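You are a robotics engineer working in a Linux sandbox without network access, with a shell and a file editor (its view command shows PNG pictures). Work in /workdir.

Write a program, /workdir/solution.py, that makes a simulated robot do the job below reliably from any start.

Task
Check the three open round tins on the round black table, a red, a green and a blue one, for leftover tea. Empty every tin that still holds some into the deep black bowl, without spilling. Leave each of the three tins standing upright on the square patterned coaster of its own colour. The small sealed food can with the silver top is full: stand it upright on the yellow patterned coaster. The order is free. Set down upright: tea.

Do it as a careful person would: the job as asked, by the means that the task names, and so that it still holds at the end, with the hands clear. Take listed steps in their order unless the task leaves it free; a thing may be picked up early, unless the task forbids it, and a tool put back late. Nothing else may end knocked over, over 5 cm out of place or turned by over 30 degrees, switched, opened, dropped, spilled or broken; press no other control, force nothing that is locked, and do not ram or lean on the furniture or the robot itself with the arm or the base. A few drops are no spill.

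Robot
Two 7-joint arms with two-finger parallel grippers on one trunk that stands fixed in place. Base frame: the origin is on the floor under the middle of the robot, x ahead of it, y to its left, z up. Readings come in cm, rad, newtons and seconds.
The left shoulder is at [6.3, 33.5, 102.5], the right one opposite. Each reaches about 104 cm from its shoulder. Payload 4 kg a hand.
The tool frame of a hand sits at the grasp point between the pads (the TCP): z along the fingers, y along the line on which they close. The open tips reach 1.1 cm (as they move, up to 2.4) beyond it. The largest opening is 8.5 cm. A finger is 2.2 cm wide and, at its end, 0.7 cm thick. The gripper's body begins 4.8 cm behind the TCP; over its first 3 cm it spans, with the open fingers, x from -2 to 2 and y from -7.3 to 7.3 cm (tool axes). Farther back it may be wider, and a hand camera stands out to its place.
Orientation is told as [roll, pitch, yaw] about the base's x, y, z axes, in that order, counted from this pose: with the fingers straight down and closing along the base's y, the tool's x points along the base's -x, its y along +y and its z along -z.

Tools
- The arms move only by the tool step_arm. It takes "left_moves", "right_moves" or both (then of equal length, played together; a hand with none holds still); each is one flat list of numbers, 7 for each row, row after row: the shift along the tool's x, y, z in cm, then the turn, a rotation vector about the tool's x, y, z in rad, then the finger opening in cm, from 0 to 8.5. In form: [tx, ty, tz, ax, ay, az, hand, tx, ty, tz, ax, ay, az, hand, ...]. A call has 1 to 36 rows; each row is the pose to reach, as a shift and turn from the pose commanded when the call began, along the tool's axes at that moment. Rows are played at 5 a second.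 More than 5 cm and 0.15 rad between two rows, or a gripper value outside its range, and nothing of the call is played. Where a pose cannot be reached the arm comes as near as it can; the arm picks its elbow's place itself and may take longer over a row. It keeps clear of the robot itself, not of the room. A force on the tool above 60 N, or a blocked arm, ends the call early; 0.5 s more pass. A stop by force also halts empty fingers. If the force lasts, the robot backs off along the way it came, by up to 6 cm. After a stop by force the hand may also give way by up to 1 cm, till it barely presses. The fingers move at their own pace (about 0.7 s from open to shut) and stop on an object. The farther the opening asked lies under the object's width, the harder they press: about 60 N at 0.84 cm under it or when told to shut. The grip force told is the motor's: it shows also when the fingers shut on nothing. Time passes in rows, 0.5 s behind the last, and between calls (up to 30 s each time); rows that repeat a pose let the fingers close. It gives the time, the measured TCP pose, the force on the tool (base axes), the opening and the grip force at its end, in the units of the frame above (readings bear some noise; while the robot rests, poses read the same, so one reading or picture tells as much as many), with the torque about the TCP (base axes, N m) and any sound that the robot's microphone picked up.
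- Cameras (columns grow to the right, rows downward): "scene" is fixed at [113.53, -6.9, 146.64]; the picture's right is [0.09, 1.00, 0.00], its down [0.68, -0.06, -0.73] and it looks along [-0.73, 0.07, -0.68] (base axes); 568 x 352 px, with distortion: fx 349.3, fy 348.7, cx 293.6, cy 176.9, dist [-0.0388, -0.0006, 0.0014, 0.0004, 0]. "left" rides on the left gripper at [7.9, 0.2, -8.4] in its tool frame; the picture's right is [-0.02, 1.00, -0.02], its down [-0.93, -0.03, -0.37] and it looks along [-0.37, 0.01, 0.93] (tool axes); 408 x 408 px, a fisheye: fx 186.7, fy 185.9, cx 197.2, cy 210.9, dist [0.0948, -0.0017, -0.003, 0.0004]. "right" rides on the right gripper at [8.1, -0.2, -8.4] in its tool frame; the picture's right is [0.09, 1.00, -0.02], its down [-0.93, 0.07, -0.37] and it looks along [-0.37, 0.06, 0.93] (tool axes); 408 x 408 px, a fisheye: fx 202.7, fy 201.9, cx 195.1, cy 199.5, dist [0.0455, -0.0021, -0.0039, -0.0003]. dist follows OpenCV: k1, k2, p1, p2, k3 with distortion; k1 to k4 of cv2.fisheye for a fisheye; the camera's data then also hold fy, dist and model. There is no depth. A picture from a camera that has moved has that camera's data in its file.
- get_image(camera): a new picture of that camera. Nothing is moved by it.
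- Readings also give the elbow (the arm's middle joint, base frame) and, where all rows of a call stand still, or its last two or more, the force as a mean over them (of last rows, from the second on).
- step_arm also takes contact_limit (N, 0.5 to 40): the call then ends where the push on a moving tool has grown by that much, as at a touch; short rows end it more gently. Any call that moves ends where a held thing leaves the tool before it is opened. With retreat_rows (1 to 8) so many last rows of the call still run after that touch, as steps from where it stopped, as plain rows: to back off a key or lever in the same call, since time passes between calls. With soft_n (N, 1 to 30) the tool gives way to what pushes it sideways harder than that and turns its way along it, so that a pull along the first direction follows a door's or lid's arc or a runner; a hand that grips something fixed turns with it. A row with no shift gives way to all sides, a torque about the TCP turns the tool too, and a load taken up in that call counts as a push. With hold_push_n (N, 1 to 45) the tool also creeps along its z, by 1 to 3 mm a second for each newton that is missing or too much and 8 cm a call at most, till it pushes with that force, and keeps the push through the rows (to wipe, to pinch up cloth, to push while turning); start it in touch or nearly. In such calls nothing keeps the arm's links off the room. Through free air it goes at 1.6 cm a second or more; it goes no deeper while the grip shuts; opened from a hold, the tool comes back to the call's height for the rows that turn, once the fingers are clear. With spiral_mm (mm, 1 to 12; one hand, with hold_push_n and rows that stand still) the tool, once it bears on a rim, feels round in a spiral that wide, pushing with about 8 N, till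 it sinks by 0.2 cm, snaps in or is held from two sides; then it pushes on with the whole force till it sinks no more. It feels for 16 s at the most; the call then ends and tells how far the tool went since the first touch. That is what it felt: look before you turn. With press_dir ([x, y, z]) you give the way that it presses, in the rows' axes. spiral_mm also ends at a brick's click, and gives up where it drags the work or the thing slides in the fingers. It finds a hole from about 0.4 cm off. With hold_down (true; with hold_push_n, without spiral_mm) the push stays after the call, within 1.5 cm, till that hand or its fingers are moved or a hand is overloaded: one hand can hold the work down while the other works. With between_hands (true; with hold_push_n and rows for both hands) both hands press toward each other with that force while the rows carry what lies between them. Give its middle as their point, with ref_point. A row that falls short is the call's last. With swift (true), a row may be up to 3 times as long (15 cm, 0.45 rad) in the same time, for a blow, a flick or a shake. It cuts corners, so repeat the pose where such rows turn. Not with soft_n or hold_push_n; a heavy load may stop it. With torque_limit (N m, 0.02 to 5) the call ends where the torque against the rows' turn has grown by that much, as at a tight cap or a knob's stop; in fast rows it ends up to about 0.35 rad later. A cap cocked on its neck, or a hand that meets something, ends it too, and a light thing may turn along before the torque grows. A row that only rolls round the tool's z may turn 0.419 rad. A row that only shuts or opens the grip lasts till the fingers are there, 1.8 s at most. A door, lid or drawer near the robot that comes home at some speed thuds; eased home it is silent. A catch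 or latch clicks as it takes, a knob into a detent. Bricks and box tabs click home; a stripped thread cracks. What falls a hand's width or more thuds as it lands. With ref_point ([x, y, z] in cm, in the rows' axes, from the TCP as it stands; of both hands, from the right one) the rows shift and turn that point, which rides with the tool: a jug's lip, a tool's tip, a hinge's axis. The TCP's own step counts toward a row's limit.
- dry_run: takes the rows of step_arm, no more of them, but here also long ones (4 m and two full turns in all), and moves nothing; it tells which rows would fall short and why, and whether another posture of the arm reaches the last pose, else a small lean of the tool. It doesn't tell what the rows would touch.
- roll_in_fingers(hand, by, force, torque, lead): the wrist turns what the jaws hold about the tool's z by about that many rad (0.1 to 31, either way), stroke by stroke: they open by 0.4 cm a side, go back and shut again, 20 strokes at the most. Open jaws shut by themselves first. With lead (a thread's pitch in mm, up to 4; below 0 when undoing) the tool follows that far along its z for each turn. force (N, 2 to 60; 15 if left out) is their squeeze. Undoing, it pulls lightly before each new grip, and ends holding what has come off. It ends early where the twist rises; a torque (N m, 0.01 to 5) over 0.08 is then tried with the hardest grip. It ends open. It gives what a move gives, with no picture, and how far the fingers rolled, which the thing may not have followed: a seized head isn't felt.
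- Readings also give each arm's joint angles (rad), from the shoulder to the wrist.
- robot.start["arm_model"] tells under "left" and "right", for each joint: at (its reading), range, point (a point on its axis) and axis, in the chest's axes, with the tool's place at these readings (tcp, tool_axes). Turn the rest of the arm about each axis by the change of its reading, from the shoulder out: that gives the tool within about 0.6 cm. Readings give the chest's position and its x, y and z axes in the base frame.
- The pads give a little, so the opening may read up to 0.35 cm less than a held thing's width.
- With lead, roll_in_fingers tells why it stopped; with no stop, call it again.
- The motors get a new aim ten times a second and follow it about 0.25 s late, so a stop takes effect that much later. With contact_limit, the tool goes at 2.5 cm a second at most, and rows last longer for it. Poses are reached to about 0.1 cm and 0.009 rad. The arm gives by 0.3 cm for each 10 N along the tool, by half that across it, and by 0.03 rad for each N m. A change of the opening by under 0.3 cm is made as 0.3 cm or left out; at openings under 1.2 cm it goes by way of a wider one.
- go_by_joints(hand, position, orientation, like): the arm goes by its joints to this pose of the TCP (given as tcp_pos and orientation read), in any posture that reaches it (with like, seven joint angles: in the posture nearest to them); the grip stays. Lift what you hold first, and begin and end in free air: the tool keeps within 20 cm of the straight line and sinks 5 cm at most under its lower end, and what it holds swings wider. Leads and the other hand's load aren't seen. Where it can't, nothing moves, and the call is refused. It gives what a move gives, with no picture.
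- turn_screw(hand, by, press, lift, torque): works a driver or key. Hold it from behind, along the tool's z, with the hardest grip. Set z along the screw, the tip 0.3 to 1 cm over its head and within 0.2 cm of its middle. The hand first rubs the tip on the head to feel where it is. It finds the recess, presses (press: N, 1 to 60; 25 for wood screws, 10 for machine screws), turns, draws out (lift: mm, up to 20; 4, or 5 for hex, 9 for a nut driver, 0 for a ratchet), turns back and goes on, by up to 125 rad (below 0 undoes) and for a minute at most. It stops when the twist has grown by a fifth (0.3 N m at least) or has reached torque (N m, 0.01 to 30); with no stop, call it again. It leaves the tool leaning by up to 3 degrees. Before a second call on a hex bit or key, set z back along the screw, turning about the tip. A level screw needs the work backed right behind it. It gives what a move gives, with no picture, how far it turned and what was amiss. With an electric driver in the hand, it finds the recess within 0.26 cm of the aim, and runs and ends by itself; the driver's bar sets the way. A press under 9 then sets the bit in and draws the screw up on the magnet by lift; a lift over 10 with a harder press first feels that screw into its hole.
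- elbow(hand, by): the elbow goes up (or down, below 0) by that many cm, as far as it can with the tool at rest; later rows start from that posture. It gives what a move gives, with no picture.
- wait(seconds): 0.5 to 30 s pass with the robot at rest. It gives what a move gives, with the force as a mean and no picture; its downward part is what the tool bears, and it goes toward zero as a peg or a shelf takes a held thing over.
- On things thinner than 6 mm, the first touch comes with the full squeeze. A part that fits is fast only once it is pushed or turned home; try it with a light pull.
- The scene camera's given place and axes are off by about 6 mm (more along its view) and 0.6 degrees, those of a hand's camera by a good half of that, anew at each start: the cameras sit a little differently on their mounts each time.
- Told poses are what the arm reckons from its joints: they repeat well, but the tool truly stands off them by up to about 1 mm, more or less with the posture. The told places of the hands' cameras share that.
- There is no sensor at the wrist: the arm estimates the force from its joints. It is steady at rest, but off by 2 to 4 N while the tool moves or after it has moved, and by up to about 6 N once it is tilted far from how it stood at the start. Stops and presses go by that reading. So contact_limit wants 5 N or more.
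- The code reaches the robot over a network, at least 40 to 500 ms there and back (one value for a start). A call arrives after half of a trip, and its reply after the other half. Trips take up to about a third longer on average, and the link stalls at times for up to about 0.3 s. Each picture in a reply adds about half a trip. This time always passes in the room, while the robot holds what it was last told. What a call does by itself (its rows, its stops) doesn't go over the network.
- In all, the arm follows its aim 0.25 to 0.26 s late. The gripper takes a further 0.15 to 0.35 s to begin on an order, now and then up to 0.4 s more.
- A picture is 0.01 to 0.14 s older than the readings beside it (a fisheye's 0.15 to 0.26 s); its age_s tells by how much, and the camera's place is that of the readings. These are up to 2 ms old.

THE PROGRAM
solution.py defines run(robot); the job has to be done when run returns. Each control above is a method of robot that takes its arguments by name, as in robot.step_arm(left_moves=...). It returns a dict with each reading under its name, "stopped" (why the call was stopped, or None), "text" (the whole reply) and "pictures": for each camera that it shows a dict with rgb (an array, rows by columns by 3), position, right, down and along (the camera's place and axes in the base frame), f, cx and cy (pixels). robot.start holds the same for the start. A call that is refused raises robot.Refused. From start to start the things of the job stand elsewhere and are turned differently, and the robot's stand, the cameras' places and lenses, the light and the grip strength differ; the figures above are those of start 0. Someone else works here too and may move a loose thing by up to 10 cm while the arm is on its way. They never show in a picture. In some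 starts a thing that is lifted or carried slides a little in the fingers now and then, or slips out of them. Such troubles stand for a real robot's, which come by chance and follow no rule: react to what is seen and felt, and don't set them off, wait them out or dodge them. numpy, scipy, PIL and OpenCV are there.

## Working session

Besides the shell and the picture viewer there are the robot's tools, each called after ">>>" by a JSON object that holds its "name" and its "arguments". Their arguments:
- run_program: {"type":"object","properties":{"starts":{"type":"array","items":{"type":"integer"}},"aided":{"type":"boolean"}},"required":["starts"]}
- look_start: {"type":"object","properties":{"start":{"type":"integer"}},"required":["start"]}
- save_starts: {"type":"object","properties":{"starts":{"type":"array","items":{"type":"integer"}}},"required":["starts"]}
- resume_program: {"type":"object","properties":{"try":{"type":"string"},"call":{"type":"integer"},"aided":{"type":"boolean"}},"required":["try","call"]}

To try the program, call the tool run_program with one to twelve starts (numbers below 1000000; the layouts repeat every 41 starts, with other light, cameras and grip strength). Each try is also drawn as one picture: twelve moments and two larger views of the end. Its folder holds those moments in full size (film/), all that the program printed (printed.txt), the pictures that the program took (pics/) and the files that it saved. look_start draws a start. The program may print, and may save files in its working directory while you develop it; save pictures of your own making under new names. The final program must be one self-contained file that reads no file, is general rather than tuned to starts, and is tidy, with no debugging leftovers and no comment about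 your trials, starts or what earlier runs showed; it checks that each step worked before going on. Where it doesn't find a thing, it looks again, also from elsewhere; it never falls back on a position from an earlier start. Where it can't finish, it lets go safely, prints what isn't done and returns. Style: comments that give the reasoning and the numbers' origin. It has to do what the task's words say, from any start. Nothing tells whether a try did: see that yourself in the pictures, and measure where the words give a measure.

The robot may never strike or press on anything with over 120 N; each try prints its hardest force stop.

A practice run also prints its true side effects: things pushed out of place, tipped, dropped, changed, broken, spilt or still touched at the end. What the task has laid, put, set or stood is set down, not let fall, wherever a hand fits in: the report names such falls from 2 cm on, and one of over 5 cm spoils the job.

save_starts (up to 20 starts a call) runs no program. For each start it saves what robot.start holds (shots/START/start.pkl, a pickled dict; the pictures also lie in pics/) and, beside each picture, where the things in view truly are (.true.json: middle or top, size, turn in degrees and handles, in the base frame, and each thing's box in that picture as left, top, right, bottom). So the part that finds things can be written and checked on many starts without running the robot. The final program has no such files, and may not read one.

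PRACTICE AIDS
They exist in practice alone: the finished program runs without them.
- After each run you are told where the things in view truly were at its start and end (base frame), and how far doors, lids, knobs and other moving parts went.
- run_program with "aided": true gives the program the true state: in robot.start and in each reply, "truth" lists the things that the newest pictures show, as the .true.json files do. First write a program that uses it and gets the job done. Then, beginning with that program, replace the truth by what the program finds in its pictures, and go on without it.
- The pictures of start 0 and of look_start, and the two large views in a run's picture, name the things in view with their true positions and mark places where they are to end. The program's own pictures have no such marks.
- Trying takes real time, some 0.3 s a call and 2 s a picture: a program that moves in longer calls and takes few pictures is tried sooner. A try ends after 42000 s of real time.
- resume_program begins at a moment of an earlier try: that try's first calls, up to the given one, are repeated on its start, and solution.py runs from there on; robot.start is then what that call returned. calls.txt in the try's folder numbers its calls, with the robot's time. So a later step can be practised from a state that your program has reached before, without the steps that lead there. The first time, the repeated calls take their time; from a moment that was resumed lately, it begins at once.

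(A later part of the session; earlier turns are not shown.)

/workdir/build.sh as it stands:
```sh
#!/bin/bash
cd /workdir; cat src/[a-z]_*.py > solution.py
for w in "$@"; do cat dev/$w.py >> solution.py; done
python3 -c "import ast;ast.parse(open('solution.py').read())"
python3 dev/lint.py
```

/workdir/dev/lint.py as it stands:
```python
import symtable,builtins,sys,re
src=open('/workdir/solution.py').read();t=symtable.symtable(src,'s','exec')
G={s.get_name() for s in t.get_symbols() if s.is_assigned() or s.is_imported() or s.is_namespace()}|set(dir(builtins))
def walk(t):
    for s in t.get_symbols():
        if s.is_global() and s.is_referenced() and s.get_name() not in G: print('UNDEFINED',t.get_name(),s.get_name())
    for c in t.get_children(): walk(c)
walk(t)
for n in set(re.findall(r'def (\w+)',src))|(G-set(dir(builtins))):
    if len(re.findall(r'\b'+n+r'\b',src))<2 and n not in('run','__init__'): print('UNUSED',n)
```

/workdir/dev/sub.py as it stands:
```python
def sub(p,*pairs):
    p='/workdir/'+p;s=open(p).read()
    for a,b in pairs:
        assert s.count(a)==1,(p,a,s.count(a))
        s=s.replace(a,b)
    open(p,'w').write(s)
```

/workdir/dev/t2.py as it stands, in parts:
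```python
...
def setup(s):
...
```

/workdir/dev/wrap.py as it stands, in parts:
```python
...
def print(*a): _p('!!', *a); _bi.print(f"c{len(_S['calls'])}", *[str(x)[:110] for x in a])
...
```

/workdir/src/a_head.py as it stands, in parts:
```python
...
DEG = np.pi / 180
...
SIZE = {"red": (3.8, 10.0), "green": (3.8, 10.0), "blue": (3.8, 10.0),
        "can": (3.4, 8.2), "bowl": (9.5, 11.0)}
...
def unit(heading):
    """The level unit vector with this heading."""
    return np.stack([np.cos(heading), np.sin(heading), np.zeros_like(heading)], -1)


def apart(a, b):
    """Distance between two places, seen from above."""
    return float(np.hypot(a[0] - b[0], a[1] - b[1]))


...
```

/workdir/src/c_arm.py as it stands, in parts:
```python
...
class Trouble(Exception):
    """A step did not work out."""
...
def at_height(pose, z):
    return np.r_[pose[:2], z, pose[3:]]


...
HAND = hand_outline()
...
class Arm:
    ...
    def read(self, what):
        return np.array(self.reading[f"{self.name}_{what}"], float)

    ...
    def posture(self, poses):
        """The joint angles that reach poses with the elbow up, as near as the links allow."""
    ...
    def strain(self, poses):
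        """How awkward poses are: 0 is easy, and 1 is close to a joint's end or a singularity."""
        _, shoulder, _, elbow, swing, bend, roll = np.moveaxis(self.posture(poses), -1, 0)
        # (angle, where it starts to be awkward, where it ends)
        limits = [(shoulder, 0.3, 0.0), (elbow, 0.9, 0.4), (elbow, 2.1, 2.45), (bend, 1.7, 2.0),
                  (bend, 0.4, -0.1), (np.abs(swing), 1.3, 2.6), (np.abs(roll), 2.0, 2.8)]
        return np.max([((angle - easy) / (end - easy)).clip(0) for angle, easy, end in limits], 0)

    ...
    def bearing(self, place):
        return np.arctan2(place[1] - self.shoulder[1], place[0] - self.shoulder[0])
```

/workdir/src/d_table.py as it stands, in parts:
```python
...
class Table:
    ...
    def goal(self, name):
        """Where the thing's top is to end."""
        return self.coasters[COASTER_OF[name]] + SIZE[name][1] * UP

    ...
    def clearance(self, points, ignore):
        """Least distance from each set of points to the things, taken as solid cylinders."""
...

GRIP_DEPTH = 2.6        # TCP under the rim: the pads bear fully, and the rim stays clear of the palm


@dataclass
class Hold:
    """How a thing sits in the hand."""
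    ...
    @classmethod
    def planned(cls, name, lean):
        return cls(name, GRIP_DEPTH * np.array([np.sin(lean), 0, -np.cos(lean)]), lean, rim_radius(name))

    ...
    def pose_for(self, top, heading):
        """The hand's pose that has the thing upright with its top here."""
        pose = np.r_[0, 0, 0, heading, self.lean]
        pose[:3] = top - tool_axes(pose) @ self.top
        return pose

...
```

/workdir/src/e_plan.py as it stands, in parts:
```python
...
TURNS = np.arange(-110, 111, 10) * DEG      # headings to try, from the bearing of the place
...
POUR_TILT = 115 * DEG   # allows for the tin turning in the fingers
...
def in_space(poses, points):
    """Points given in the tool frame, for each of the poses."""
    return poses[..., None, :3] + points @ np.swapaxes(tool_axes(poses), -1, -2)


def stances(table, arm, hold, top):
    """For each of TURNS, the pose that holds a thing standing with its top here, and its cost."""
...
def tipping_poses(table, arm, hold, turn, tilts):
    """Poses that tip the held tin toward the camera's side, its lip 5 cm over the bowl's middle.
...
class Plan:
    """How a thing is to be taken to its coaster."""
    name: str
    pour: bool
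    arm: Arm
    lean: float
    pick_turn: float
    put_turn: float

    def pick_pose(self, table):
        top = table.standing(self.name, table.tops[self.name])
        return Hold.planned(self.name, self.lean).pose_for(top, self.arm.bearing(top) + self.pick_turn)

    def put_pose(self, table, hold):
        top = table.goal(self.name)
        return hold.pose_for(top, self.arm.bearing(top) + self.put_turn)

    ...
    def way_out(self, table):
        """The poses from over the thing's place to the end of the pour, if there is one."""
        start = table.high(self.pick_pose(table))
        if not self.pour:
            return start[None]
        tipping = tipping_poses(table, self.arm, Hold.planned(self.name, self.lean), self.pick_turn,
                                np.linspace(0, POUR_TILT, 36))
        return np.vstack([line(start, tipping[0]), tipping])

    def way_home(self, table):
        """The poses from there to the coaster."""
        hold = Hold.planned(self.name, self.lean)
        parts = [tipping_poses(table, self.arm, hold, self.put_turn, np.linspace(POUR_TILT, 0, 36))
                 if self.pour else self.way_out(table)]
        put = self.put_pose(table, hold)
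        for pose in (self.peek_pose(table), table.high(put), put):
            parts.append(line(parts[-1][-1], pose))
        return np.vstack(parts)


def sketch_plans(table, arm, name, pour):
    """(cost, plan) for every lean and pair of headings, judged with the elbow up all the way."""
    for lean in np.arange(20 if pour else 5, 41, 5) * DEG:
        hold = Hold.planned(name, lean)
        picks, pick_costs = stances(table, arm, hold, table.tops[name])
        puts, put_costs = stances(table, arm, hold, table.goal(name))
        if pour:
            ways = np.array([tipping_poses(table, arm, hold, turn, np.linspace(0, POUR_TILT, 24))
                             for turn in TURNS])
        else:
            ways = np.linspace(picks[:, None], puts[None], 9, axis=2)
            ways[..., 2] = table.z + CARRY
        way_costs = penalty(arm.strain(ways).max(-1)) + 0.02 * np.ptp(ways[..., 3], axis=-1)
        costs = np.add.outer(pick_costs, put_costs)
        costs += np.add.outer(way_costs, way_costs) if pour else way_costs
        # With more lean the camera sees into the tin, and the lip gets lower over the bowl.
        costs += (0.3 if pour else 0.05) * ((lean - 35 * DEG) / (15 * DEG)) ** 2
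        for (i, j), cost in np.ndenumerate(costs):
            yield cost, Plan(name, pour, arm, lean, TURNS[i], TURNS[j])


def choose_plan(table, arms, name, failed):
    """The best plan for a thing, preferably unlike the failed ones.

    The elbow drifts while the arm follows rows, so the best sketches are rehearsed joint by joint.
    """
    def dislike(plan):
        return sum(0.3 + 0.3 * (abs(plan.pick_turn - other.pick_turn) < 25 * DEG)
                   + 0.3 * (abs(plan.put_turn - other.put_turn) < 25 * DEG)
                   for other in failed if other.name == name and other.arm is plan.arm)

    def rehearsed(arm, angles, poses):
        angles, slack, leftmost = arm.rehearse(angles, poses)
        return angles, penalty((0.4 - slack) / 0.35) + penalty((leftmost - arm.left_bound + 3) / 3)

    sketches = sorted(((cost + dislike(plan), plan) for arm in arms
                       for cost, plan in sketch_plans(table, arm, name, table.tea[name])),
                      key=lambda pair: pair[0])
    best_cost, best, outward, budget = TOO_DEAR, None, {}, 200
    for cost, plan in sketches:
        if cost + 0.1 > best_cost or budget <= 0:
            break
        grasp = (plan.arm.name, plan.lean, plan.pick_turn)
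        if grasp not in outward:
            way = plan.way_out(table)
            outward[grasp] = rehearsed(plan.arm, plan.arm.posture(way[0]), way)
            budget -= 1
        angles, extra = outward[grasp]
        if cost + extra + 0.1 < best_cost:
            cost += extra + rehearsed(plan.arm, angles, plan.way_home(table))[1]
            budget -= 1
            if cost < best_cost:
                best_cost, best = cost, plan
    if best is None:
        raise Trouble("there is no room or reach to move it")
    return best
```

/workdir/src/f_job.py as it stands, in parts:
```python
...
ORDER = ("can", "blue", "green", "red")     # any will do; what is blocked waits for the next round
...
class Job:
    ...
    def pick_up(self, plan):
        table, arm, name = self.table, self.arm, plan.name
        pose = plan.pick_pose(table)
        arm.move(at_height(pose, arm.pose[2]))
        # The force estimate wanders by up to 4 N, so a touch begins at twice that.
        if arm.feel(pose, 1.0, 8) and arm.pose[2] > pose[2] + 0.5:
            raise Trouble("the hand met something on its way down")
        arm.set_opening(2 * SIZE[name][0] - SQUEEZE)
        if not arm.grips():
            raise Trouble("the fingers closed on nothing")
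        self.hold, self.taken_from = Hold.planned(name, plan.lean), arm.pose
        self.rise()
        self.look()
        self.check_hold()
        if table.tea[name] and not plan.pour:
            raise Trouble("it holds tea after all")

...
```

>>> {"name": "save_starts", "arguments": {"starts": [20,21,22,23,24,25,26,27,28,29,30,31,32,33,34,35,36,37,38,39]}}

```text
shots/20: start.pkl, pics/000_scene.true.json, pics/000_right.true.json, pics/000_left.true.json
shots/21: start.pkl, pics/000_scene.true.json, pics/000_right.true.json, pics/000_left.true.json
shots/22: start.pkl, pics/000_scene.true.json, pics/000_right.true.json, pics/000_left.true.json
shots/23: start.pkl, pics/000_scene.true.json, pics/000_right.true.json, pics/000_left.true.json
shots/24: start.pkl, pics/000_scene.true.json, pics/000_right.true.json, pics/000_left.true.json
shots/25: start.pkl, pics/000_scene.true.json, pics/000_right.true.json, pics/000_left.true.json
shots/26: start.pkl, pics/000_scene.true.json, pics/000_right.true.json, pics/000_left.true.json
shots/27: start.pkl, pics/000_scene.true.json, pics/000_right.true.json, pics/000_left.true.json
shots/28: start.pkl, pics/000_scene.true.json, pics/000_right.true.json, pics/000_left.true.json
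shots/29: start.pkl, pics/000_scene.true.json, pics/000_right.true.json, pics/000_left.true.json
shots/30: start.pkl, pics/000_scene.true.json, pics/000_right.true.json, pics/000_left.true.json
shots/31: start.pkl, pics/000_scene.true.json, pics/000_right.true.json, pics/000_left.true.json
shots/32: start.pkl, pics/000_scene.true.json, pics/000_right.true.json, pics/000_left.true.json
shots/33: start.pkl, pics/000_scene.true.json, pics/000_right.true.json, pics/000_left.true.json
shots/34: start.pkl, pics/000_scene.true.json, pics/000_right.true.json, pics/000_left.true.json
shots/35: start.pkl, pics/000_scene.true.json, pics/000_right.true.json, pics/000_left.true.json
shots/36: start.pkl, pics/000_scene.true.json, pics/000_right.true.json, pics/000_left.true.json
shots/37: start.pkl, pics/000_scene.true.json, pics/000_right.true.json, pics/000_left.true.json
shots/38: start.pkl, pics/000_scene.true.json, pics/000_right.true.json, pics/000_left.true.json
shots/39: start.pkl, pics/000_scene.true.json, pics/000_right.true.json, pics/000_left.true.json
```

```bash
cd /workdir; cat dev/ds.py; cd dev; python3 v1.py 30 31 32 33 34 35; cp ../view/m.png ../view/m1.png;  python3 v1.py 36 37 38 39 40; cp ../view/m.png ../view/m2.png
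```

```text
import sys,time,types,glob; sys.path.insert(0,'/workdir/dev')
from geo import *
exec(''.join(open(f).read() for f in sorted(glob.glob('/workdir/src/[a-z]_*.py'))))
np.set_printoptions(precision=2,suppress=True,linewidth=200)
NM = {'red': 'thyme tea caddy', 'green': 'green tea caddy', 'blue': 'black tea caddy', 'can': 'can of vegetables', 'bowl': 'deep bowl'}
def loadrun(d):
    L=pickle.load(open(d+'/log.pkl','rb'));c=L['cal']
    tb=Table.__new__(Table);tb.z,tb.middle,tb.radius=c['z'],c['middle'],c['radius'];tb.coasters={};tb.tops={}
    vs=[]
    for r in L['views']:
        p=dict(r['pic'],rgb=cv2.imdecode(r['png'],1))
        v=tb.balanced(View(p,c['err'][r['hand']],r['tcp'],r['axes'],r['opening']));v.r=r
        v.T={n:t for n in NM for t in (r['truth'] or []) if t['name']==NM[n]}
        v.top={n:np.r_[t['centre'][:2],t['foot_top_z'][1]] for n,t in v.T.items()}
        vs.append(v)
    return tb,vs,L
def sheet(ims,n,f='/workdir/view/m.png'):
    ims=list(ims)
    while len(ims)%n: ims.append(ims[0]*0)
    cv2.imwrite(f,np.vstack([np.hstack(ims[i:i+n]) for i in range(0,len(ims),n)])[:,:,::-1])
def show(rgb,txt='',g=.7):
    im=np.ascontiguousarray(gam(rgb.clip(0,255),g));cv2.putText(im,txt,(2,11),0,.4,(255,255,0),1);return im
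30 pours 2
31 pours 2
32 pours 2
33 pours 2
34 pours 2
35 pours 2
36 pours 2
37 pours 2
38 pours 2
39 pours 2
40 pours 2
```

>>> {"name": "save_starts", "arguments": {"starts": [40]}}

```text
shots/40: start.pkl, pics/000_scene.true.json, pics/000_right.true.json, pics/000_left.true.json
```

View /workdir/view/m1.png

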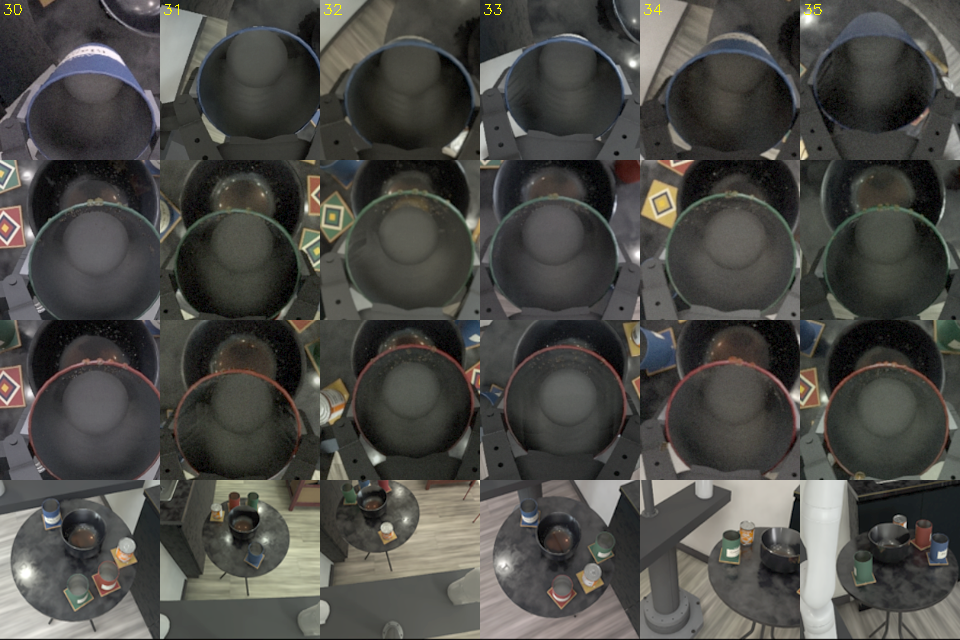

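View /workdir/view/m2.png

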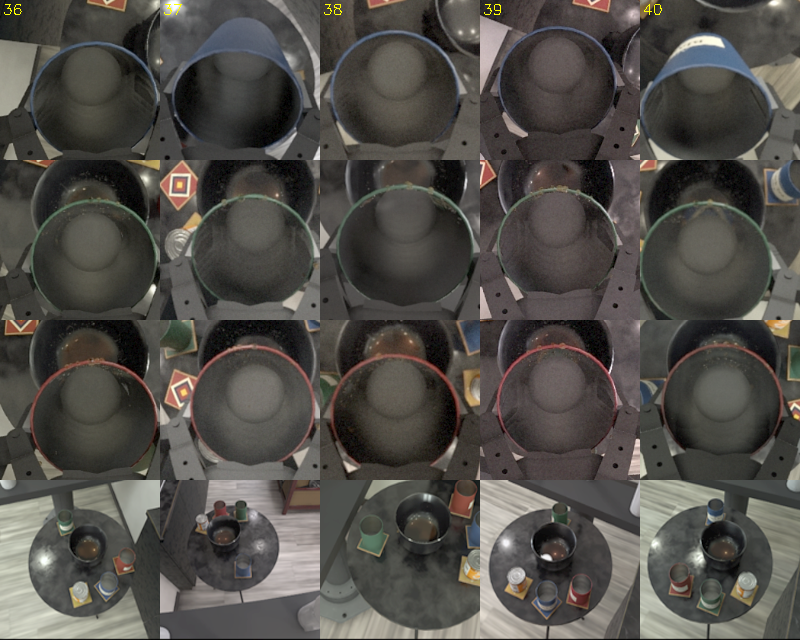

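>>> {"name": "look_start", "arguments": {"start": 34}}

```text
time_s: 0.0
left_tcp_pos: [39.06, 24.25, 112.73]
left_orientation: [0.0, -0.002, 0.0]
left_force: [0.0, 0.0, 0.0]
left_torque: [0.0, 0.0, 0.0]
left_opening: 8.5
left_grasp_force: 0.1
left_joint angles: [-0.18, 0.086, -0.482, 1.518, 0.04, 1.545, 2.841]
left_elbow: [9.19, 34.19, 144.4]
right_tcp_pos: [33.59, -54.5, 117.04]
right_orientation: [0.0, 0.0, 0.0]
right_force: [0.0, 0.0, 0.0]
right_torque: [0.0, 0.0, 0.0]
right_opening: 8.5
right_grasp_force: 0.0
right_joint angles: [0.003, 0.093, 0.763, 1.386, -0.065, 1.688, -2.391]
right_elbow: [10.29, -33.71, 144.27]
chest position: [0.0, 0.0, 102.49]
chest axes: [[1.0, -0.0002, 0.0], [0.0002, 1.0, 0.0], [0.0, 0.0, 1.0]]
pictures: runs/026_start34/pics/000_scene.png, runs/026_start34/pics/000_right.png, runs/026_start34/pics/000_left.png
```

```bash
cd /workdir; cat dev/v1.py; ls runs | tail -30; d=$(ls -d runs/02[345]*32* | head -1); echo $d; ls $d $d/pics | head -150 | tr '\n' ' '
```

```text
import sys,glob,json,cv2,numpy as np
END={20:[(72.4,.3),(36.4,-1),(63.6,24.3),77.2],21:[(64.1,31.3),(37.4,4.5),(74.3,8.4),77.6],22:[(41.2,-1.5),(77.3,-1.8),(70.2,22.4),78.5],
23:[(74.4,14.5),(46.5,-9.1),(81.6,-9.6),77.1],24:[(70.9,4.8),(35.4,-7.9),(63.5,16.1),78.6],25:[(40.6,-.5),(68.7,22.9),(76.5,11.2),78],
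26:[(46.4,-6.8),(82.9,5.5),(82,-7.3),77.6],27:[(75.4,8.2),(76.9,-4.6),(41.2,-6.9),77.4],28:[(38,2.5),(73.2,16.1),(73.6,2.2),77.2],29:[(63.5,11.8),(71.5,.7),(34.5,-11.5),77.2]}
cols=[]
for s in map(int,sys.argv[1:]):
    d=sorted(glob.glob(f'../runs/*_start{s}'))[-1]
    C=[l.split() for l in open(d+'/calls.txt') if l[0].isdigit()];kinds=[c[3] for c in C];T=[float(c[1]) for c in C]
    P=[p for p in sorted(glob.glob(d+'/pics/*.png')) if '/000_' not in p]
    G=[i for i,k in enumerate(kinds) if k=='get_image'];assert len(G)==len(P),(len(G),len(P))
    pours=[i for i,k in enumerate(kinds[:-1]) if k=='wait' and kinds[i+1]!='get_image' and T[i]-T[i-1]>2 and kinds[i-1]==kinds[i-2]=='step_arm']
    after=[min(j for j,g in enumerate(G) if g>i) for i in pours]
    feel=[i for i in range(pours[0]) if kinds[i]=='step_arm' and kinds[i+1]=='step_arm' and kinds[i+2]=='dry_run' and kinds[i+4]=='go_by_joints']
    blue=max(j for j,g in enumerate(G) if g<feel[-1])-1
    print(s,'pours',len(pours))
    ims=[cv2.resize(cv2.imread(P[j])[150:360,95:305],(160,160)) for j in [blue]+after[-2:]]
    f=cv2.imread(d+'/film.png')[400:600,960:1280];ims.append(cv2.resize(f[60:200,90:240],(160,160),interpolation=cv2.INTER_CUBIC))
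    c=(255*(np.vstack(ims)/255)**.65).astype(np.uint8);cv2.putText(c,str(s),(2,14),0,.5,(0,255,255),1);cols.append(c)
cv2.imwrite('../view/m.png',np.hstack(cols))
019_start95
019_start96
019_start97
019_start98
020_start123
020_start124
020_start125
020_start126
021_start20
022_start21
022_start22
022_start23
022_start24
022_start25
022_start26
022_start27
022_start28
022_start29
023_start30
023_start31
023_start32
023_start33
023_start34
023_start35
023_start36
023_start37
023_start38
023_start39
023_start40
026_start34
runs/023_start32
runs/023_start32: calls.txt film film.png pics printed.txt solution.py  runs/023_start32/pics: 000_left.json 000_left.png 000_right.json 000_right.png 000_scene.json 000_scene.png 005_left.json 005_left.png 009_left.json 009_left.png 013_left.json 013_left.png 017_left.json 017_left.png 021_left.json 021_left.png 027_right.json 027_right.png 031_right.json 031_right.png 035_right.json 035_right.png 039_right.json 039_right.png 043_right.json 043_right.png 047_right.json 047_right.png 050_right.json 050_right.png 054_right.json 054_right.png 058_right.json 058_right.png 062_right.json 062_right.png 074_right.json 074_right.png 078_right.json 078_right.png 096_left.json 096_left.png 100_left.json 100_left.png 104_left.json 104_left.png 110_left.json 110_left.png 114_left.json 114_left.png 124_left.json 124_left.png 129_left.json 129_left.png 142_left.json 142_left.png 146_left.json 146_left.png 150_left.json 150_left.png 160_left.json 160_left.png 167_left.json 167_left.png 180_left.json 180_left.png 184_left.json 184_left.png 197_left.json 197_left.png 202_right.json 202_right.png 206_right.json 206_right.png 216_right.json 216_right.png 222_right.json 222_right.png 235_right.json 235_right.png 239_right.json 239_right.png 252_right.json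 252_right.png 255_right.json 255_right.png 
```

View /workdir/runs/026_start34/pics/000_scene.png

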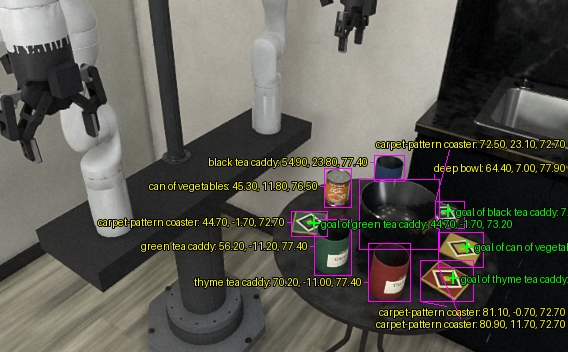

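```bash
cd /workdir/dev; cat > t18.py <<'E'
__name__='x';exec(open('/workdir/dev/t2.py').read())
tb,arms=setup(34)
print(tb.middle,tb.z,tb.tops,tb.coasters)
for n in ('blue','green','red'): tb.tops[n]=tb.goal(n)
for pre in (0,1):
  if pre: tb,arms=setup(34)
  print('pre',pre)
  for arm in arms:
    for lean in range(5,56,5):
        hold=Hold.planned('can',lean*DEG)
        top=tb.goal('can')
        poses=np.array([hold.pose_for(top,arm.bearing(top)+t) for t in TURNS])
        room=tb.clearance(in_space(poses,HAND),'can');st=arm.strain(poses)
        c=stances(tb,arm,hold,top)[1];cp=stances(tb,arm,hold,tb.tops['can'])[1]
        k=c.argmin();print(arm.name,lean,'put best',round(c[k],2),round(TURNS[k]/DEG),'room',room[k].round(1),'strain',st[k].round(2),'minstrain',st.min().round(2),'| pick',cp.min().round(2),round(TURNS[cp.argmin()]/DEG),(cp<10).sum())
  try: print(choose_plan(tb,arms,'can',[]))
  except Trouble as e: print(e)
E
python3 t18.py
```

```text
[63.4  4.  72.4] 72.4 {'red': array([ 70.2, -11. ,  82.4]), 'green': array([ 56.2, -11.2,  82.4]), 'blue': array([54.9, 23.8, 82.4]), 'can': array([45.3, 11.8, 80.6]), 'bowl': array([64.4,  7. , 83.5])} {'red': array([81.1, -0.7, 72.9]), 'yellow': array([80.9, 11.7, 72.9]), 'green': array([44.7, -1.7, 72.9]), 'blue': array([72.5, 23.1, 72.9])}
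pre 0
left 5 put best 13.26 -110 room 2.7 strain 1.8 minstrain 1.8 | pick 0.0 -50 23
left 10 put best 12.16 0 room 1.6 strain 1.33 minstrain 1.33 | pick 0.0 -50 23
left 15 put best 0.91 0 room 1.3 strain 0.61 minstrain 0.61 | pick 0.0 -60 23
left 20 put best 11.1 0 room 0.6 strain 0.18 minstrain 0.18 | pick 0.0 -60 22
left 25 put best 11.43 0 room 0.2 strain 0.0 minstrain 0.0 | pick 0.07 -60 20
left 30 put best 11.64 -50 room 0.2 strain 0.41 minstrain 0.0 | pick 0.23 -70 16
left 35 put best 11.54 -50 room 0.2 strain 0.23 minstrain 0.0 | pick 0.38 -80 9
left 40 put best 11.55 -60 room 0.6 strain 0.6 minstrain 0.0 | pick 0.58 -80 5
left 45 put best 11.7 -30 room 0.0 strain 0.0 minstrain 0.0 | pick 0.77 -90 4
left 50 put best 11.7 40 room 0.0 strain 0.0 minstrain 0.0 | pick 0.98 -90 4
left 55 put best 11.7 50 room 0.0 strain 0.0 minstrain 0.0 | pick 1.2 -90 3
right 5 put best 13.31 20 room 2.4 strain 1.8 minstrain 1.8 | pick 0.0 -100 23
right 10 put best 13.47 20 room 1.9 strain 1.8 minstrain 1.8 | pick 0.0 -100 23
right 15 put best 13.69 110 room 1.5 strain 1.8 minstrain 1.8 | pick 0.0 -90 23
right 20 put best 13.75 100 room 1.4 strain 1.8 minstrain 1.8 | pick 0.0 -90 23
right 25 put best 13.73 100 room 1.4 strain 1.8 minstrain 1.8 | pick 0.0 -80 23
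right 30 put best 12.7 0 room 0.0 strain 1.0 minstrain 1.0 | pick 0.0 -70 16
right 35 put best 11.95 0 room 0.0 strain 0.5 minstrain 0.5 | pick 0.01 -60 11
right 40 put best 11.73 0 room 0.0 strain 0.17 minstrain 0.17 | pick 0.06 -70 9
right 45 put best 11.72 -20 room 0.0 strain 0.14 minstrain 0.14 | pick 0.11 -90 9
right 50 put best 11.7 -20 room 0.0 strain 0.03 minstrain 0.03 | pick 0.13 -90 8
right 55 put best 11.71 -30 room 0.0 strain 0.09 minstrain 0.09 | pick 0.16 -90 6
there is no room or reach to move it
pre 1
left 5 put best 13.24 -110 room 2.9 strain 1.8 minstrain 1.8 | pick 0.0 -50 23
left 10 put best 11.94 0 room 2.0 strain 1.33 minstrain 1.33 | pick 0.0 -50 23
left 15 put best 0.91 0 room 1.3 strain 0.61 minstrain 0.61 | pick 0.0 -60 23
left 20 put best 11.1 0 room 0.6 strain 0.18 minstrain 0.18 | pick 0.0 -60 22
left 25 put best 11.43 0 room 0.2 strain 0.0 minstrain 0.0 | pick 0.07 60 20
left 30 put best 11.64 -50 room 0.2 strain 0.41 minstrain 0.0 | pick 0.23 70 18
left 35 put best 11.54 -50 room 0.2 strain 0.23 minstrain 0.0 | pick 0.37 80 13
left 40 put best 11.53 -50 room 0.2 strain 0.09 minstrain 0.0 | pick 0.48 90 10
left 45 put best 11.52 -60 room 0.7 strain 0.51 minstrain 0.0 | pick 0.57 100 6
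left 50 put best 1.57 -60 room 0.8 strain 0.45 minstrain 0.0 | pick 0.63 100 5
left 55 put best 1.69 -60 room 0.9 strain 0.42 minstrain 0.0 | pick 0.68 110 4
right 5 put best 13.27 10 room 2.6 strain 1.8 minstrain 1.8 | pick 0.0 -100 23
right 10 put best 13.45 -50 room 1.9 strain 1.8 minstrain 1.8 | pick 0.0 -100 23
right 15 put best 13.47 110 room 1.9 strain 1.8 minstrain 1.8 | pick 0.0 -90 23
right 20 put best 13.34 110 room 2.3 strain 1.8 minstrain 1.8 | pick 0.0 -90 23
right 25 put best 13.28 110 room 2.5 strain 1.8 minstrain 1.8 | pick 0.0 -80 23
right 30 put best 12.7 0 room 0.0 strain 1.0 minstrain 1.0 | pick 0.0 -70 20
right 35 put best 11.95 0 room 0.0 strain 0.5 minstrain 0.5 | pick 0.01 -60 17
right 40 put best 11.73 0 room 0.0 strain 0.17 minstrain 0.17 | pick 0.06 -70 14
right 45 put best 11.72 -20 room 0.0 strain 0.14 minstrain 0.14 | pick 0.11 -90 12
right 50 put best 11.7 -20 room 0.0 strain 0.03 minstrain 0.03 | pick 0.13 -90 10
right 55 put best 11.71 -30 room 0.0 strain 0.09 minstrain 0.09 | pick 0.16 -90 7
there is no room or reach to move it
```

```bash
cd /workdir/dev; cat > t19.py <<'E'
__name__='x';exec(open('/workdir/dev/t2.py').read())
tb,arms=setup(34);arm=arms[0]
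print(arm.upper_arm,arm.forearm,arm.hand_length,arm.shoulder, arm.model['range'])
for lean in (12.5,15,17.5,20,22.5,25):
    hold=Hold.planned('can',lean*DEG);top=tb.goal('can')
    p=hold.pose_for(top,arm.bearing(top))
    pts=in_space(p,HAND);b=tb.tops['bowl']
    g=np.hypot((np.linalg.norm(pts[:,:2]-b[:2],axis=1)-9.5).clip(0),(pts[:,2]-b[2]).clip(0))
    print(lean,p,'room',g.min().round(2),HAND[g.argmin()],[ (z,arm.strain(at_height(p,tb.z+z)).round(2),arm.posture(at_height(p,tb.z+z))[3].round(2)) for z in (6,14,18,20,22.5)])
E
python3 t19.py
python3 - <<'E'
import cv2,numpy as np
d='/workdir/runs/023_start32/pics/'
ims=[cv2.resize(cv2.imread(d+f)[130:380,75:325],(375,375),interpolation=cv2.INTER_CUBIC) for f in ('160_left.png','180_left.png','184_left.png')]
ims.append(cv2.resize(cv2.imread(d+'197_left.png'),(375,375)))
cv2.imwrite('/workdir/view/m.png',(255*(np.hstack(ims)/255)**.65).astype(np.uint8))
E
```

```text
42.07262055066216 31.450999984102253 30.950025848131375 [  5.9   33.53 102.49] [[-3.05433, 3.05433], [-2.19911, 2.19911], [-3.05433, 3.05433], [0.03491, 2.53073], [-3.05433, 3.05433], [-2.04204, 2.04204], [-3.05433, 3.05433]]
12.5 [80.9  11.7  78.5  -0.28  0.22] room 1.68 [-5.6  1.6 -7.7] [(6, np.float64(0.89), np.float64(0.45)), (14, np.float64(1.23), np.float64(0.28)), (18, np.float64(1.8), np.float64(0.0)), (20, np.float64(1.8), np.float64(0.0)), (22.5, np.float64(1.8), np.float64(0.0))]
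15 [80.9  11.7  78.5  -0.28  0.26] room 1.31 [-5.6  1.6 -7.7] [(6, np.float64(0.61), np.float64(0.6)), (14, np.float64(0.84), np.float64(0.48)), (18, np.float64(1.07), np.float64(0.37)), (20, np.float64(1.25), np.float64(0.27)), (22.5, np.float64(1.8), np.float64(0.0))]
17.5 [80.9  11.7  78.5  -0.28  0.31] room 0.95 [-5.6  1.6 -7.7] [(6, np.float64(0.38), np.float64(0.71)), (14, np.float64(0.56), np.float64(0.62)), (18, np.float64(0.73), np.float64(0.53)), (20, np.float64(0.85), np.float64(0.48)), (22.5, np.float64(1.04), np.float64(0.38))]
20 [80.9  11.7  78.5  -0.28  0.35] room 0.62 [-5.6  1.6 -7.7] [(6, np.float64(0.18), np.float64(0.81)), (14, np.float64(0.34), np.float64(0.73)), (18, np.float64(0.48), np.float64(0.66)), (20, np.float64(0.57), np.float64(0.62)), (22.5, np.float64(0.71), np.float64(0.55))]
22.5 [80.9  11.7  78.5  -0.28  0.39] room 0.38 [-5.6  1.6 -7.7] [(6, np.float64(0.01), np.float64(0.9)), (14, np.float64(0.14), np.float64(0.83)), (18, np.float64(0.27), np.float64(0.77)), (20, np.float64(0.34), np.float64(0.73)), (22.5, np.float64(0.46), np.float64(0.67))]
25 [80.9  11.7  78.5  -0.28  0.44] room 0.25 [-5.6  1.6 -7.7] [(6, np.float64(0.0), np.float64(0.97)), (14, np.float64(0.0), np.float64(0.92)), (18, np.float64(0.08), np.float64(0.86)), (20, np.float64(0.15), np.float64(0.83)), (22.5, np.float64(0.25), np.float64(0.78))]
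```

View /workdir/view/m.png

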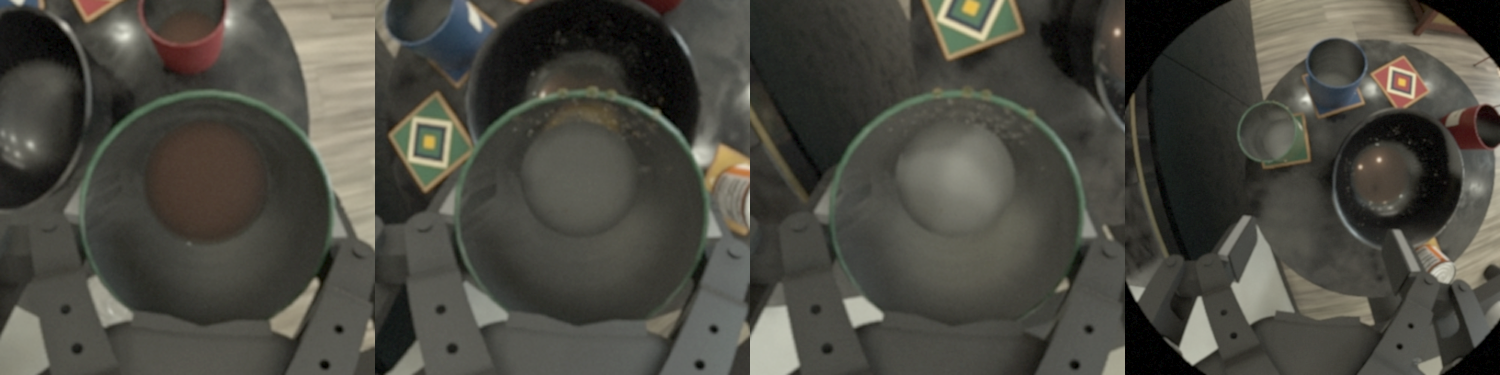

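```bash
cd /workdir/dev; nproc; cat > t20.py <<'E'
# planner stress on real and shuffled layouts
import os;os.environ['OMP_NUM_THREADS']=os.environ['OPENBLAS_NUM_THREADS']='1'
__name__='x';exec(open('/workdir/dev/t2.py').read());__name__='__main__'
import multiprocessing as mp,copy as cp
cv2.setNumThreads(1)
S=[setup(s) for s in range(41)]
def solve(tb,arms):
    todo=list(ORDER);plans={}
    for rnd in range(3):
        n0=len(todo)
        for n in list(todo):
            try: plans[n]=choose_plan(tb,arms,n,[]);tb.tops[n]=tb.goal(n);todo.remove(n)
            except Trouble: pass
        if len(todo)==n0: break
    return todo,plans
def make(k):
    rng=np.random.default_rng(k);tb,arms=S[k%41];tb=cp.deepcopy(tb)
    if k>=41:
        names=['red','green','blue','can'];slots=[tb.tops[n][:2].copy() for n in names]+[c[:2].copy() for c in tb.coasters.values()]
        rng.shuffle(slots);o=S[rng.integers(41)][0];sh=o.middle-tb.middle
        for n,p in zip(names,slots[:4]): tb.tops[n][:2]=p
        for c,p in zip(tb.coasters,slots[4:]): tb.coasters[c][:2]=p
        for v in [*tb.tops.values(),*tb.coasters.values()]: v+=sh
        tb.middle=tb.middle+sh;tb.z+=sh[2]
        for a in arms: a.left_bound=max(37.5,tb.middle[1]+43)
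    return tb,arms
def one(k):
    tb,arms=make(k);T0=dict(tb.tops);t=time.time();todo,plans=solve(tb,arms)
    return k,todo,[(n,T0[n][:2],tb.goal(n)[:2],tb.tops['bowl'][:2]) for n in todo],[n for n,p in plans.items() if getattr(p,'depth',2.6)<2.6],time.time()-t
if sys.argv[1]=='l':
    for s,(tb,arms) in enumerate(S): print(s,tb.middle,'bowl',(tb.tops['bowl']-tb.middle),'far',max(min(apart(p,a.shoulder) for a in arms) for p in [*tb.tops.values(),*tb.coasters.values()]).__round__(1),'near bowl',min(apart(p,tb.tops['bowl']) for p in [*[tb.tops[n] for n in ORDER],*tb.coasters.values()]).__round__(1),'canh',round(tb.tops['can'][2]-tb.z,1))
elif sys.argv[1]!='x':
    R=mp.Pool().map(one,range(int(sys.argv[1])),4)
    for r in R:
        if r[1]: print(r[:3])
    print('fail',sum(bool(r[1]) for r in R),'of',len(R),'shallow',sum(bool(r[3]) for r in R),[(r[0],r[3]) for r in R if r[3] and r[0]<41],'time',np.percentile([r[4] for r in R],[50,90,100]))
E
python3 t20.py l; time python3 t20.py 300
```

```text
2
0 [54.6 -2.1 72.6] bowl [-1.5  3.5 11. ] far 72.7 near bowl 15.6 canh 8.2
1 [59.1 -4.9 72.6] bowl [ 0.5  2.  11.1] far 76.9 near bowl 18.1 canh 8.2
2 [60.6  1.5 72.8] bowl [ 2.   3.5 11.1] far 78.1 near bowl 16.9 canh 8.2
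3 [50.8  3.5 73. ] bowl [ 0.   4.5 11. ] far 70.0 near bowl 16.4 canh 8.2
4 [57.   4.  71.6] bowl [-2.  3. 11.] far 76.3 near bowl 17.4 canh 8.2
5 [58.4  5.8 72.5] bowl [-1.5  5.5 11.1] far 78.1 near bowl 15.8 canh 8.2
6 [55.9 -0.7 71.7] bowl [-2.5  5.  11.1] far 73.9 near bowl 15.9 canh 8.2
7 [51.4 -5.1 72.4] bowl [ 0.   2.  11.1] far 70.6 near bowl 17.9 canh 8.2
8 [56.  -0.6 73.1] bowl [-2.  5. 11.] far 75.2 near bowl 16.2 canh 8.2
9 [60.8  0.9 72.3] bowl [ 1.   3.5 11. ] far 79.7 near bowl 17.4 canh 8.2
10 [ 47.  -10.3  73.1] bowl [ 0.   2.5 11.1] far 67.5 near bowl 18.6 canh 8.2
11 [64.2 -4.5 71.7] bowl [-0.5  2.5 11.1] far 81.5 near bowl 17.9 canh 8.2
12 [56.2 -3.6 72. ] bowl [-1.  2. 11.] far 74.2 near bowl 18.3 canh 8.2
13 [55.5 -5.4 71.5] bowl [-0.5  3.  11. ] far 75.2 near bowl 17.2 canh 8.2
14 [59.4 -1.8 72.5] bowl [ 0.  6. 11.] far 78.5 near bowl 16.4 canh 8.2
15 [50.5  0.9 71.8] bowl [ 1.5  1.5 11. ] far 70.3 near bowl 18.0 canh 8.2
16 [46.2 10.1 72.8] bowl [ 0.5  4.  11. ] far 64.1 near bowl 17.7 canh 8.2
17 [61.7  4.3 71.8] bowl [ 1.5  4.  11.1] far 81.3 near bowl 16.7 canh 8.2
18 [62.8 -4.6 71.3] bowl [ 1.   3.5 11. ] far 80.6 near bowl 18.2 canh 8.2
19 [61.4  0.2 72.1] bowl [-0.5  2.  11. ] far 79.4 near bowl 18.0 canh 8.2
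20 [54.3  4.4 71.7] bowl [-2.5  3.  11. ] far 74.0 near bowl 17.1 canh 8.2
21 [55.1 10.6 72.1] bowl [ 0.5  3.5 11.1] far 71.9 near bowl 18.8 canh 8.2
22 [59.1  3.1 73. ] bowl [-1.5  5.5 11.1] far 78.1 near bowl 16.1 canh 8.2
23 [63.9 -3.9 71.6] bowl [-0.5  6.  11. ] far 81.3 near bowl 15.3 canh 8.2
24 [53.3 -2.6 73.1] bowl [-2.   1.5 11.1] far 70.9 near bowl 17.5 canh 8.2
25 [57.9  4.  72.6] bowl [ 1.  3. 11.] far 76.7 near bowl 18.1 canh 8.2
26 [63.5 -2.  72.1] bowl [ 1.5  5.  11.1] far 81.2 near bowl 17.1 canh 8.2
27 [57.7 -1.4 71.9] bowl [-0.5  2.5 11.1] far 76.3 near bowl 18.0 canh 8.2
28 [55.1  7.8 71.7] bowl [-1.   4.5 11. ] far 74.6 near bowl 16.7 canh 8.2
29 [52.9 -7.2 71.7] bowl [ 1.   3.5 11.1] far 73.2 near bowl 18.1 canh 8.2
30 [45.8 -0.5 71.7] bowl [-2.5  5.  11.1] far 66.2 near bowl 16.4 canh 8.2
31 [55.  -8.5 71.7] bowl [ 0.5  1.5 11. ] far 73.7 near bowl 17.9 canh 8.2
32 [59.4  2.2 72. ] bowl [ 1.  3. 11.] far 77.4 near bowl 17.7 canh 8.2
33 [56.  -2.6 72.2] bowl [-1.   2.5 11.1] far 74.3 near bowl 17.5 canh 8.2
34 [63.4  4.  72.4] bowl [ 1.   3.  11.1] far 82.0 near bowl 17.2 canh 8.2
35 [51.6 -2.8 71.9] bowl [-1.  5. 11.] far 70.8 near bowl 16.0 canh 8.2
36 [60.5  1.5 71.8] bowl [ 0.   3.5 11. ] far 79.5 near bowl 17.8 canh 8.2
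37 [49.7 -3.2 72.6] bowl [ 1.  5. 11.] far 69.9 near bowl 16.7 canh 8.2
38 [45.4 -1.8 73. ] bowl [-1.5  3.  11. ] far 64.4 near bowl 17.4 canh 8.2
39 [50.   4.9 71.9] bowl [-1.  1. 11.] far 70.2 near bowl 17.4 canh 8.2
40 [57.7  0.6 71.2] bowl [-1.   5.5 11.1] far 75.4 near bowl 16.1 canh 8.2
(34, ['can'], [('can', array([45.3, 11.8]), array([80.9, 11.7]), array([64.4,  7. ]))])
(84, ['can'], [('can', array([79.2,  7.9]), array([72.4, 19.5]), array([62.5,  5. ]))])
(91, ['can'], [('can', array([73.1, 15.8]), array([81.5,  5. ]), array([65.2, -1. ]))])
(140, ['blue'], [('blue', array([78.5,  9.1]), array([79.4, -3.9]), array([62.3,  4.9]))])
(198, ['can'], [('can', array([81.4,  3.8]), array([ 56.7, -19.1]), array([64.9, -0.9]))])
(207, ['can'], [('can', array([71.3, 16.2]), array([77.5, -7.5]), array([61.4,  1.7]))])
fail 6 of 300 shallow 0 [] time [0.79 1.19 4.83]
real	2m30.534s
user	4m46.288s
sys	0m0.363s
```

```bash
cd /workdir; cp -r src dev/src_v1; cat > /tmp/e.py <<'E'
exec(open('/workdir/dev/sub.py').read())
sub('/workdir/src/d_table.py',
('''the rim stays clear of the palm
''','''the rim stays clear of the palm
SHALLOW_DEPTH = 1.6     # lifts the hand by 1 cm where room is short, with 3 cm of the pads still bearing
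'''),
('''    def planned(cls, name, lean):
        return cls(name, GRIP_DEPTH * np''','''    def planned(cls, name, lean, depth):
        return cls(name, depth * np'''))
sub('/workdir/src/e_plan.py',
('''    arm: Arm
    lean: float
''','''    arm: Arm
    hold: Hold
'''),
('''        return Hold.planned(self.name, self.lean).pose_for(''','''        return self.hold.pose_for('''),
('''        tipping = tipping_poses(table, self.arm, Hold.planned(self.name, self.lean), self.pick_turn,
                                np.linspace(0, POUR_TILT, 36))
''','''        tipping = tipping_poses(table, self.arm, self.hold, self.pick_turn, np.linspace(0, POUR_TILT, 36))
'''),
('''        hold = Hold.planned(self.name, self.lean)
        parts = [tipping_poses(table, self.arm, hold, self''','''        parts = [tipping_poses(table, self.arm, self.hold, self'''),
('''        put = self.put_pose(table, hold)
''','''        put = self.put_pose(table, self.hold)
'''),
('''def sketch_plans(table, arm, name, pour):''','''def sketch_plans(table, arm, name, pour, depth):'''),
('''        hold = Hold.planned(name, lean)
''','''        hold = Hold.planned(name, lean, depth)
'''),
('''Plan(name, pour, arm, lean, TURNS''','''Plan(name, pour, arm, hold, TURNS'''),
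('''def choose_plan(table, arms, name, failed):
    """The best plan for a thing, preferably unlike the failed ones.
''','''def best_plan(table, arms, name, failed, depth):
    """The best plan for a thing gripped this deep, preferably unlike the failed ones, or None.
'''),
('''name, table.tea[name])),''','''name, table.tea[name], depth)),'''),
('''plan.lean, plan.pick_turn)''','''plan.hold.lean, plan.pick_turn)'''),
('''    if best is None:
        raise Trouble("there is no room or reach to move it")
    return best
''','''    return best


def choose_plan(table, arms, name, failed):
    """A plan with the deepest grip that leaves the hand room."""
    for depth in (GRIP_DEPTH, SHALLOW_DEPTH):
        plan = best_plan(table, arms, name, failed, depth)
        if plan:
            return plan
    raise Trouble("there is no room or reach to move it")
'''))
sub('/workdir/src/f_job.py',('''Hold.planned(name, plan.lean), arm.pose''','''plan.hold, arm.pose'''))
E
python3 /tmp/e.py; grep -n "plan\.lean\|planned(" src/*.py; sed -i "s/getattr(p,'depth',2.6)<2.6/np.linalg.norm(p.hold.top)<2.5/" dev/t20.py; ./build.sh; cd dev; time python3 t20.py 700
```

```text
src/d_table.py:146:    def planned(cls, name, lean):
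src/e_plan.py:81:        return Hold.planned(self.name, self.lean).pose_for(top, self.arm.bearing(top) + self.pick_turn)
src/e_plan.py:97:        tipping = tipping_poses(table, self.arm, Hold.planned(self.name, self.lean), self.pick_turn,
src/e_plan.py:103:        hold = Hold.planned(self.name, self.lean)
src/e_plan.py:115:        hold = Hold.planned(name, lean)
src/e_plan.py:154:        grasp = (plan.arm.name, plan.lean, plan.pick_turn)
src/f_job.py:173:        self.hold, self.taken_from = Hold.planned(name, plan.lean), arm.poseTraceback (most recent call last):
  File "/tmp/e.py", line 2, in <module>
    sub('/workdir/src/d_table.py',
    ~~~^^^^^^^^^^^^^^^^^^^^^^^^^^^
    ('''the rim stays clear of the palm
    ^^^^^^^^^^^^^^^^^^^^^^^^^^^^^^^^^^^
    ...<4 lines>...
            return cls(name, GRIP_DEPTH * np''','''    def planned(cls, name, lean, depth):
            ^^^^^^^^^^^^^^^^^^^^^^^^^^^^^^^^^^^^^^^^^^^^^^^^^^^^^^^^^^^^^^^^^^^^^^^^^^^^^^^
            return cls(name, depth * np'''))
            ^^^^^^^^^^^^^^^^^^^^^^^^^^^^^^^^
  File "<string>", line 2, in sub
FileNotFoundError: [Errno 2] No such file or directory: '/workdir//workdir/src/d_table.py'
multiprocessing.pool.RemoteTraceback: 
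"""
Traceback (most recent call last):
  File "/workdir/dev/t20.py", line 29, in one
    return k,todo,[(n,T0[n][:2],tb.goal(n)[:2],tb.tops['bowl'][:2]) for n in todo],[n for n,p in plans.items() if np.linalg.norm(p.hold.top)<2.5],time.time()-t
                                                                                                                                 ^^^^^^
AttributeError: 'Plan' object has no attribute 'hold'
"""

The above exception was the direct cause of the following exception:

Traceback (most recent call last):
  File "/workdir/dev/t20.py", line 33, in <module>
    R=mp.Pool().map(one,range(int(sys.argv[1])),4)
AttributeError: 'Plan' object has no attribute 'hold'

real	1m26.803s
user	2m42.015s
sys	0m0.289s
```

```bash
cd /workdir; sed -i "s#sub('/workdir/#sub('#" /tmp/e.py; python3 /tmp/e.py; grep -n "plan\.lean\|planned(" src/*.py; ./build.sh; cd dev; time python3 t20.py 700
```

```text
src/d_table.py:147:    def planned(cls, name, lean, depth):
src/e_plan.py:113:        hold = Hold.planned(name, lean, depth)
(198, ['can'], [('can', array([81.4,  3.8]), array([ 56.7, -19.1]), array([64.9, -0.9]))])
(535, ['can'], [('can', array([82.2,  4.4]), array([45.1, -5.3]), array([65.5,  1.5]))])
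fail 2 of 700 shallow 5 [(34, ['can'])] time [0.79 1.16 4.99]
real	5m28.218s
user	10m38.375s
sys	0m0.341s
```

```bash
cd /workdir/dev; cat > t21.py <<'E'
# planner stress: real layouts, noisy estimates, one thing moved
import sys;N=int(sys.argv[1]);only=[int(a) for a in sys.argv[2:]];sys.argv=['','x']
exec(open('/workdir/dev/t20.py').read())
def make2(k):
    rng=np.random.default_rng(10000+k);tb,arms=S[k%41];tb=cp.deepcopy(tb);T0=tb.tops
    who=['can','blue','can','green','red','can','blue'][(k//41)%7]
    for _ in range(3000):
        p=T0[who]+rng.uniform(3,10)*unit(np.float64(rng.uniform(0,2*np.pi)));r=SIZE[who][0]
        if apart(p,tb.middle)<28-r and all(apart(p,t)>r+SIZE[n][0]+.5 for n,t in T0.items() if n!=who) and all(apart(p,c)>r+4.6 for c in tb.coasters.values()): T0[who]=p;break
    dz=rng.uniform(71.2,73.2)-tb.z;tb.z+=dz
    for v in tb.tops.values(): v+=rng.normal(0,.15,3)+[0,0,dz]
    for v in tb.coasters.values(): v+=np.r_[rng.normal(0,.1,2),dz]
    return tb,arms,who
def two(k):
    tb,arms,who=make2(k);T0=dict(tb.tops);t=time.time();todo,plans=solve(tb,arms);p=T0[who]
    return k,todo,(k%41,who,p[:2],(p-tb.middle)[:2],{n:round(apart(p,t)-SIZE[who][0]-SIZE[n][0],1) for n,t in tb.tops.items() if n!=who}),[n for n,p in plans.items() if np.linalg.norm(p.hold.top)<2.5],time.time()-t
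if N:
  R=mp.Pool().map(two,only or range(N),1)
  for r in R:
    if r[1]: print(r[:3])
  print('fail',sum(bool(r[1]) for r in R),'of',len(R),'shallow',[(r[0],r[0]%41,r[3]) for r in R if r[3]],'time',np.percentile([r[4] for r in R],[50,90,100]))
E
time python3 t21.py 861
```

```text
fail 0 of 861 shallow [(34, 34, ['can']), (116, 34, ['can']), (120, 38, ['can']), (157, 34, ['can']), (239, 34, ['can']), (280, 34, ['can']), (321, 34, ['can']), (362, 34, ['can']), (407, 38, ['can']), (427, 17, ['can']), (444, 34, ['can']), (509, 17, ['can']), (526, 34, ['can']), (567, 34, ['can']), (632, 17, ['can']), (641, 26, ['blue']), (649, 34, ['can']), (673, 17, ['can']), (731, 34, ['can']), (772, 34, ['can']), (854, 34, ['can'])] time [0.81 1.22 3.22]
real	6m42.930s
user	13m6.994s
sys	0m0.561s
```

>>> {"name": "run_program", "arguments": {"starts": [34]}}

```text
start 34: the program ran to its end; ended at 360 s after 211 calls; force stops 0; side effects: none; picture: runs/027_start34/film.png
truly, at the start (base frame, cm): thyme tea caddy middle [70.2, -11.0, 77.4], turned 90.0 degrees; deep bowl middle [64.4, 7.0, 77.9], turned -178.0 degrees; carpet-pattern coaster middle [81.1, -0.7, 72.7], turned -101.0 degrees; green tea caddy middle [56.2, -11.2, 77.4], turned 90.0 degrees; carpet-pattern coaster middle [44.7, -1.7, 72.7], turned 116.0 degrees; black tea caddy middle [54.9, 23.8, 77.4], turned 90.0 degrees; carpet-pattern coaster middle [72.5, 23.1, 72.7], turned 85.0 degrees; can of vegetables middle [45.3, 11.8, 76.5], turned 19.0 degrees; carpet-pattern coaster middle [80.9, 11.7, 72.7], turned 88.0 degrees
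truly, at the end (base frame, cm): thyme tea caddy middle [81.3, -0.6, 77.9], turned 101.0 degrees; deep bowl middle [64.4, 7.0, 77.9], turned -178.0 degrees; carpet-pattern coaster middle [81.1, -0.7, 72.7], turned -101.0 degrees; green tea caddy middle [44.9, -1.7, 77.9], turned 80.0 degrees; carpet-pattern coaster middle [44.7, -1.7, 72.7], turned 116.0 degrees; black tea caddy middle [72.6, 23.4, 77.9], turned 103.0 degrees; carpet-pattern coaster middle [72.5, 23.1, 72.7], turned 85.0 degrees; can of vegetables middle [80.8, 11.8, 77.0], turned -19.0 degrees; carpet-pattern coaster middle [80.9, 11.7, 72.7], turned 88.0 degrees
truly, parts that move: sink cupboard left door turns from 0 (shut) to 100 (open) degrees: 0 at the start, 0 to 0 on the way, 0 at the end
```

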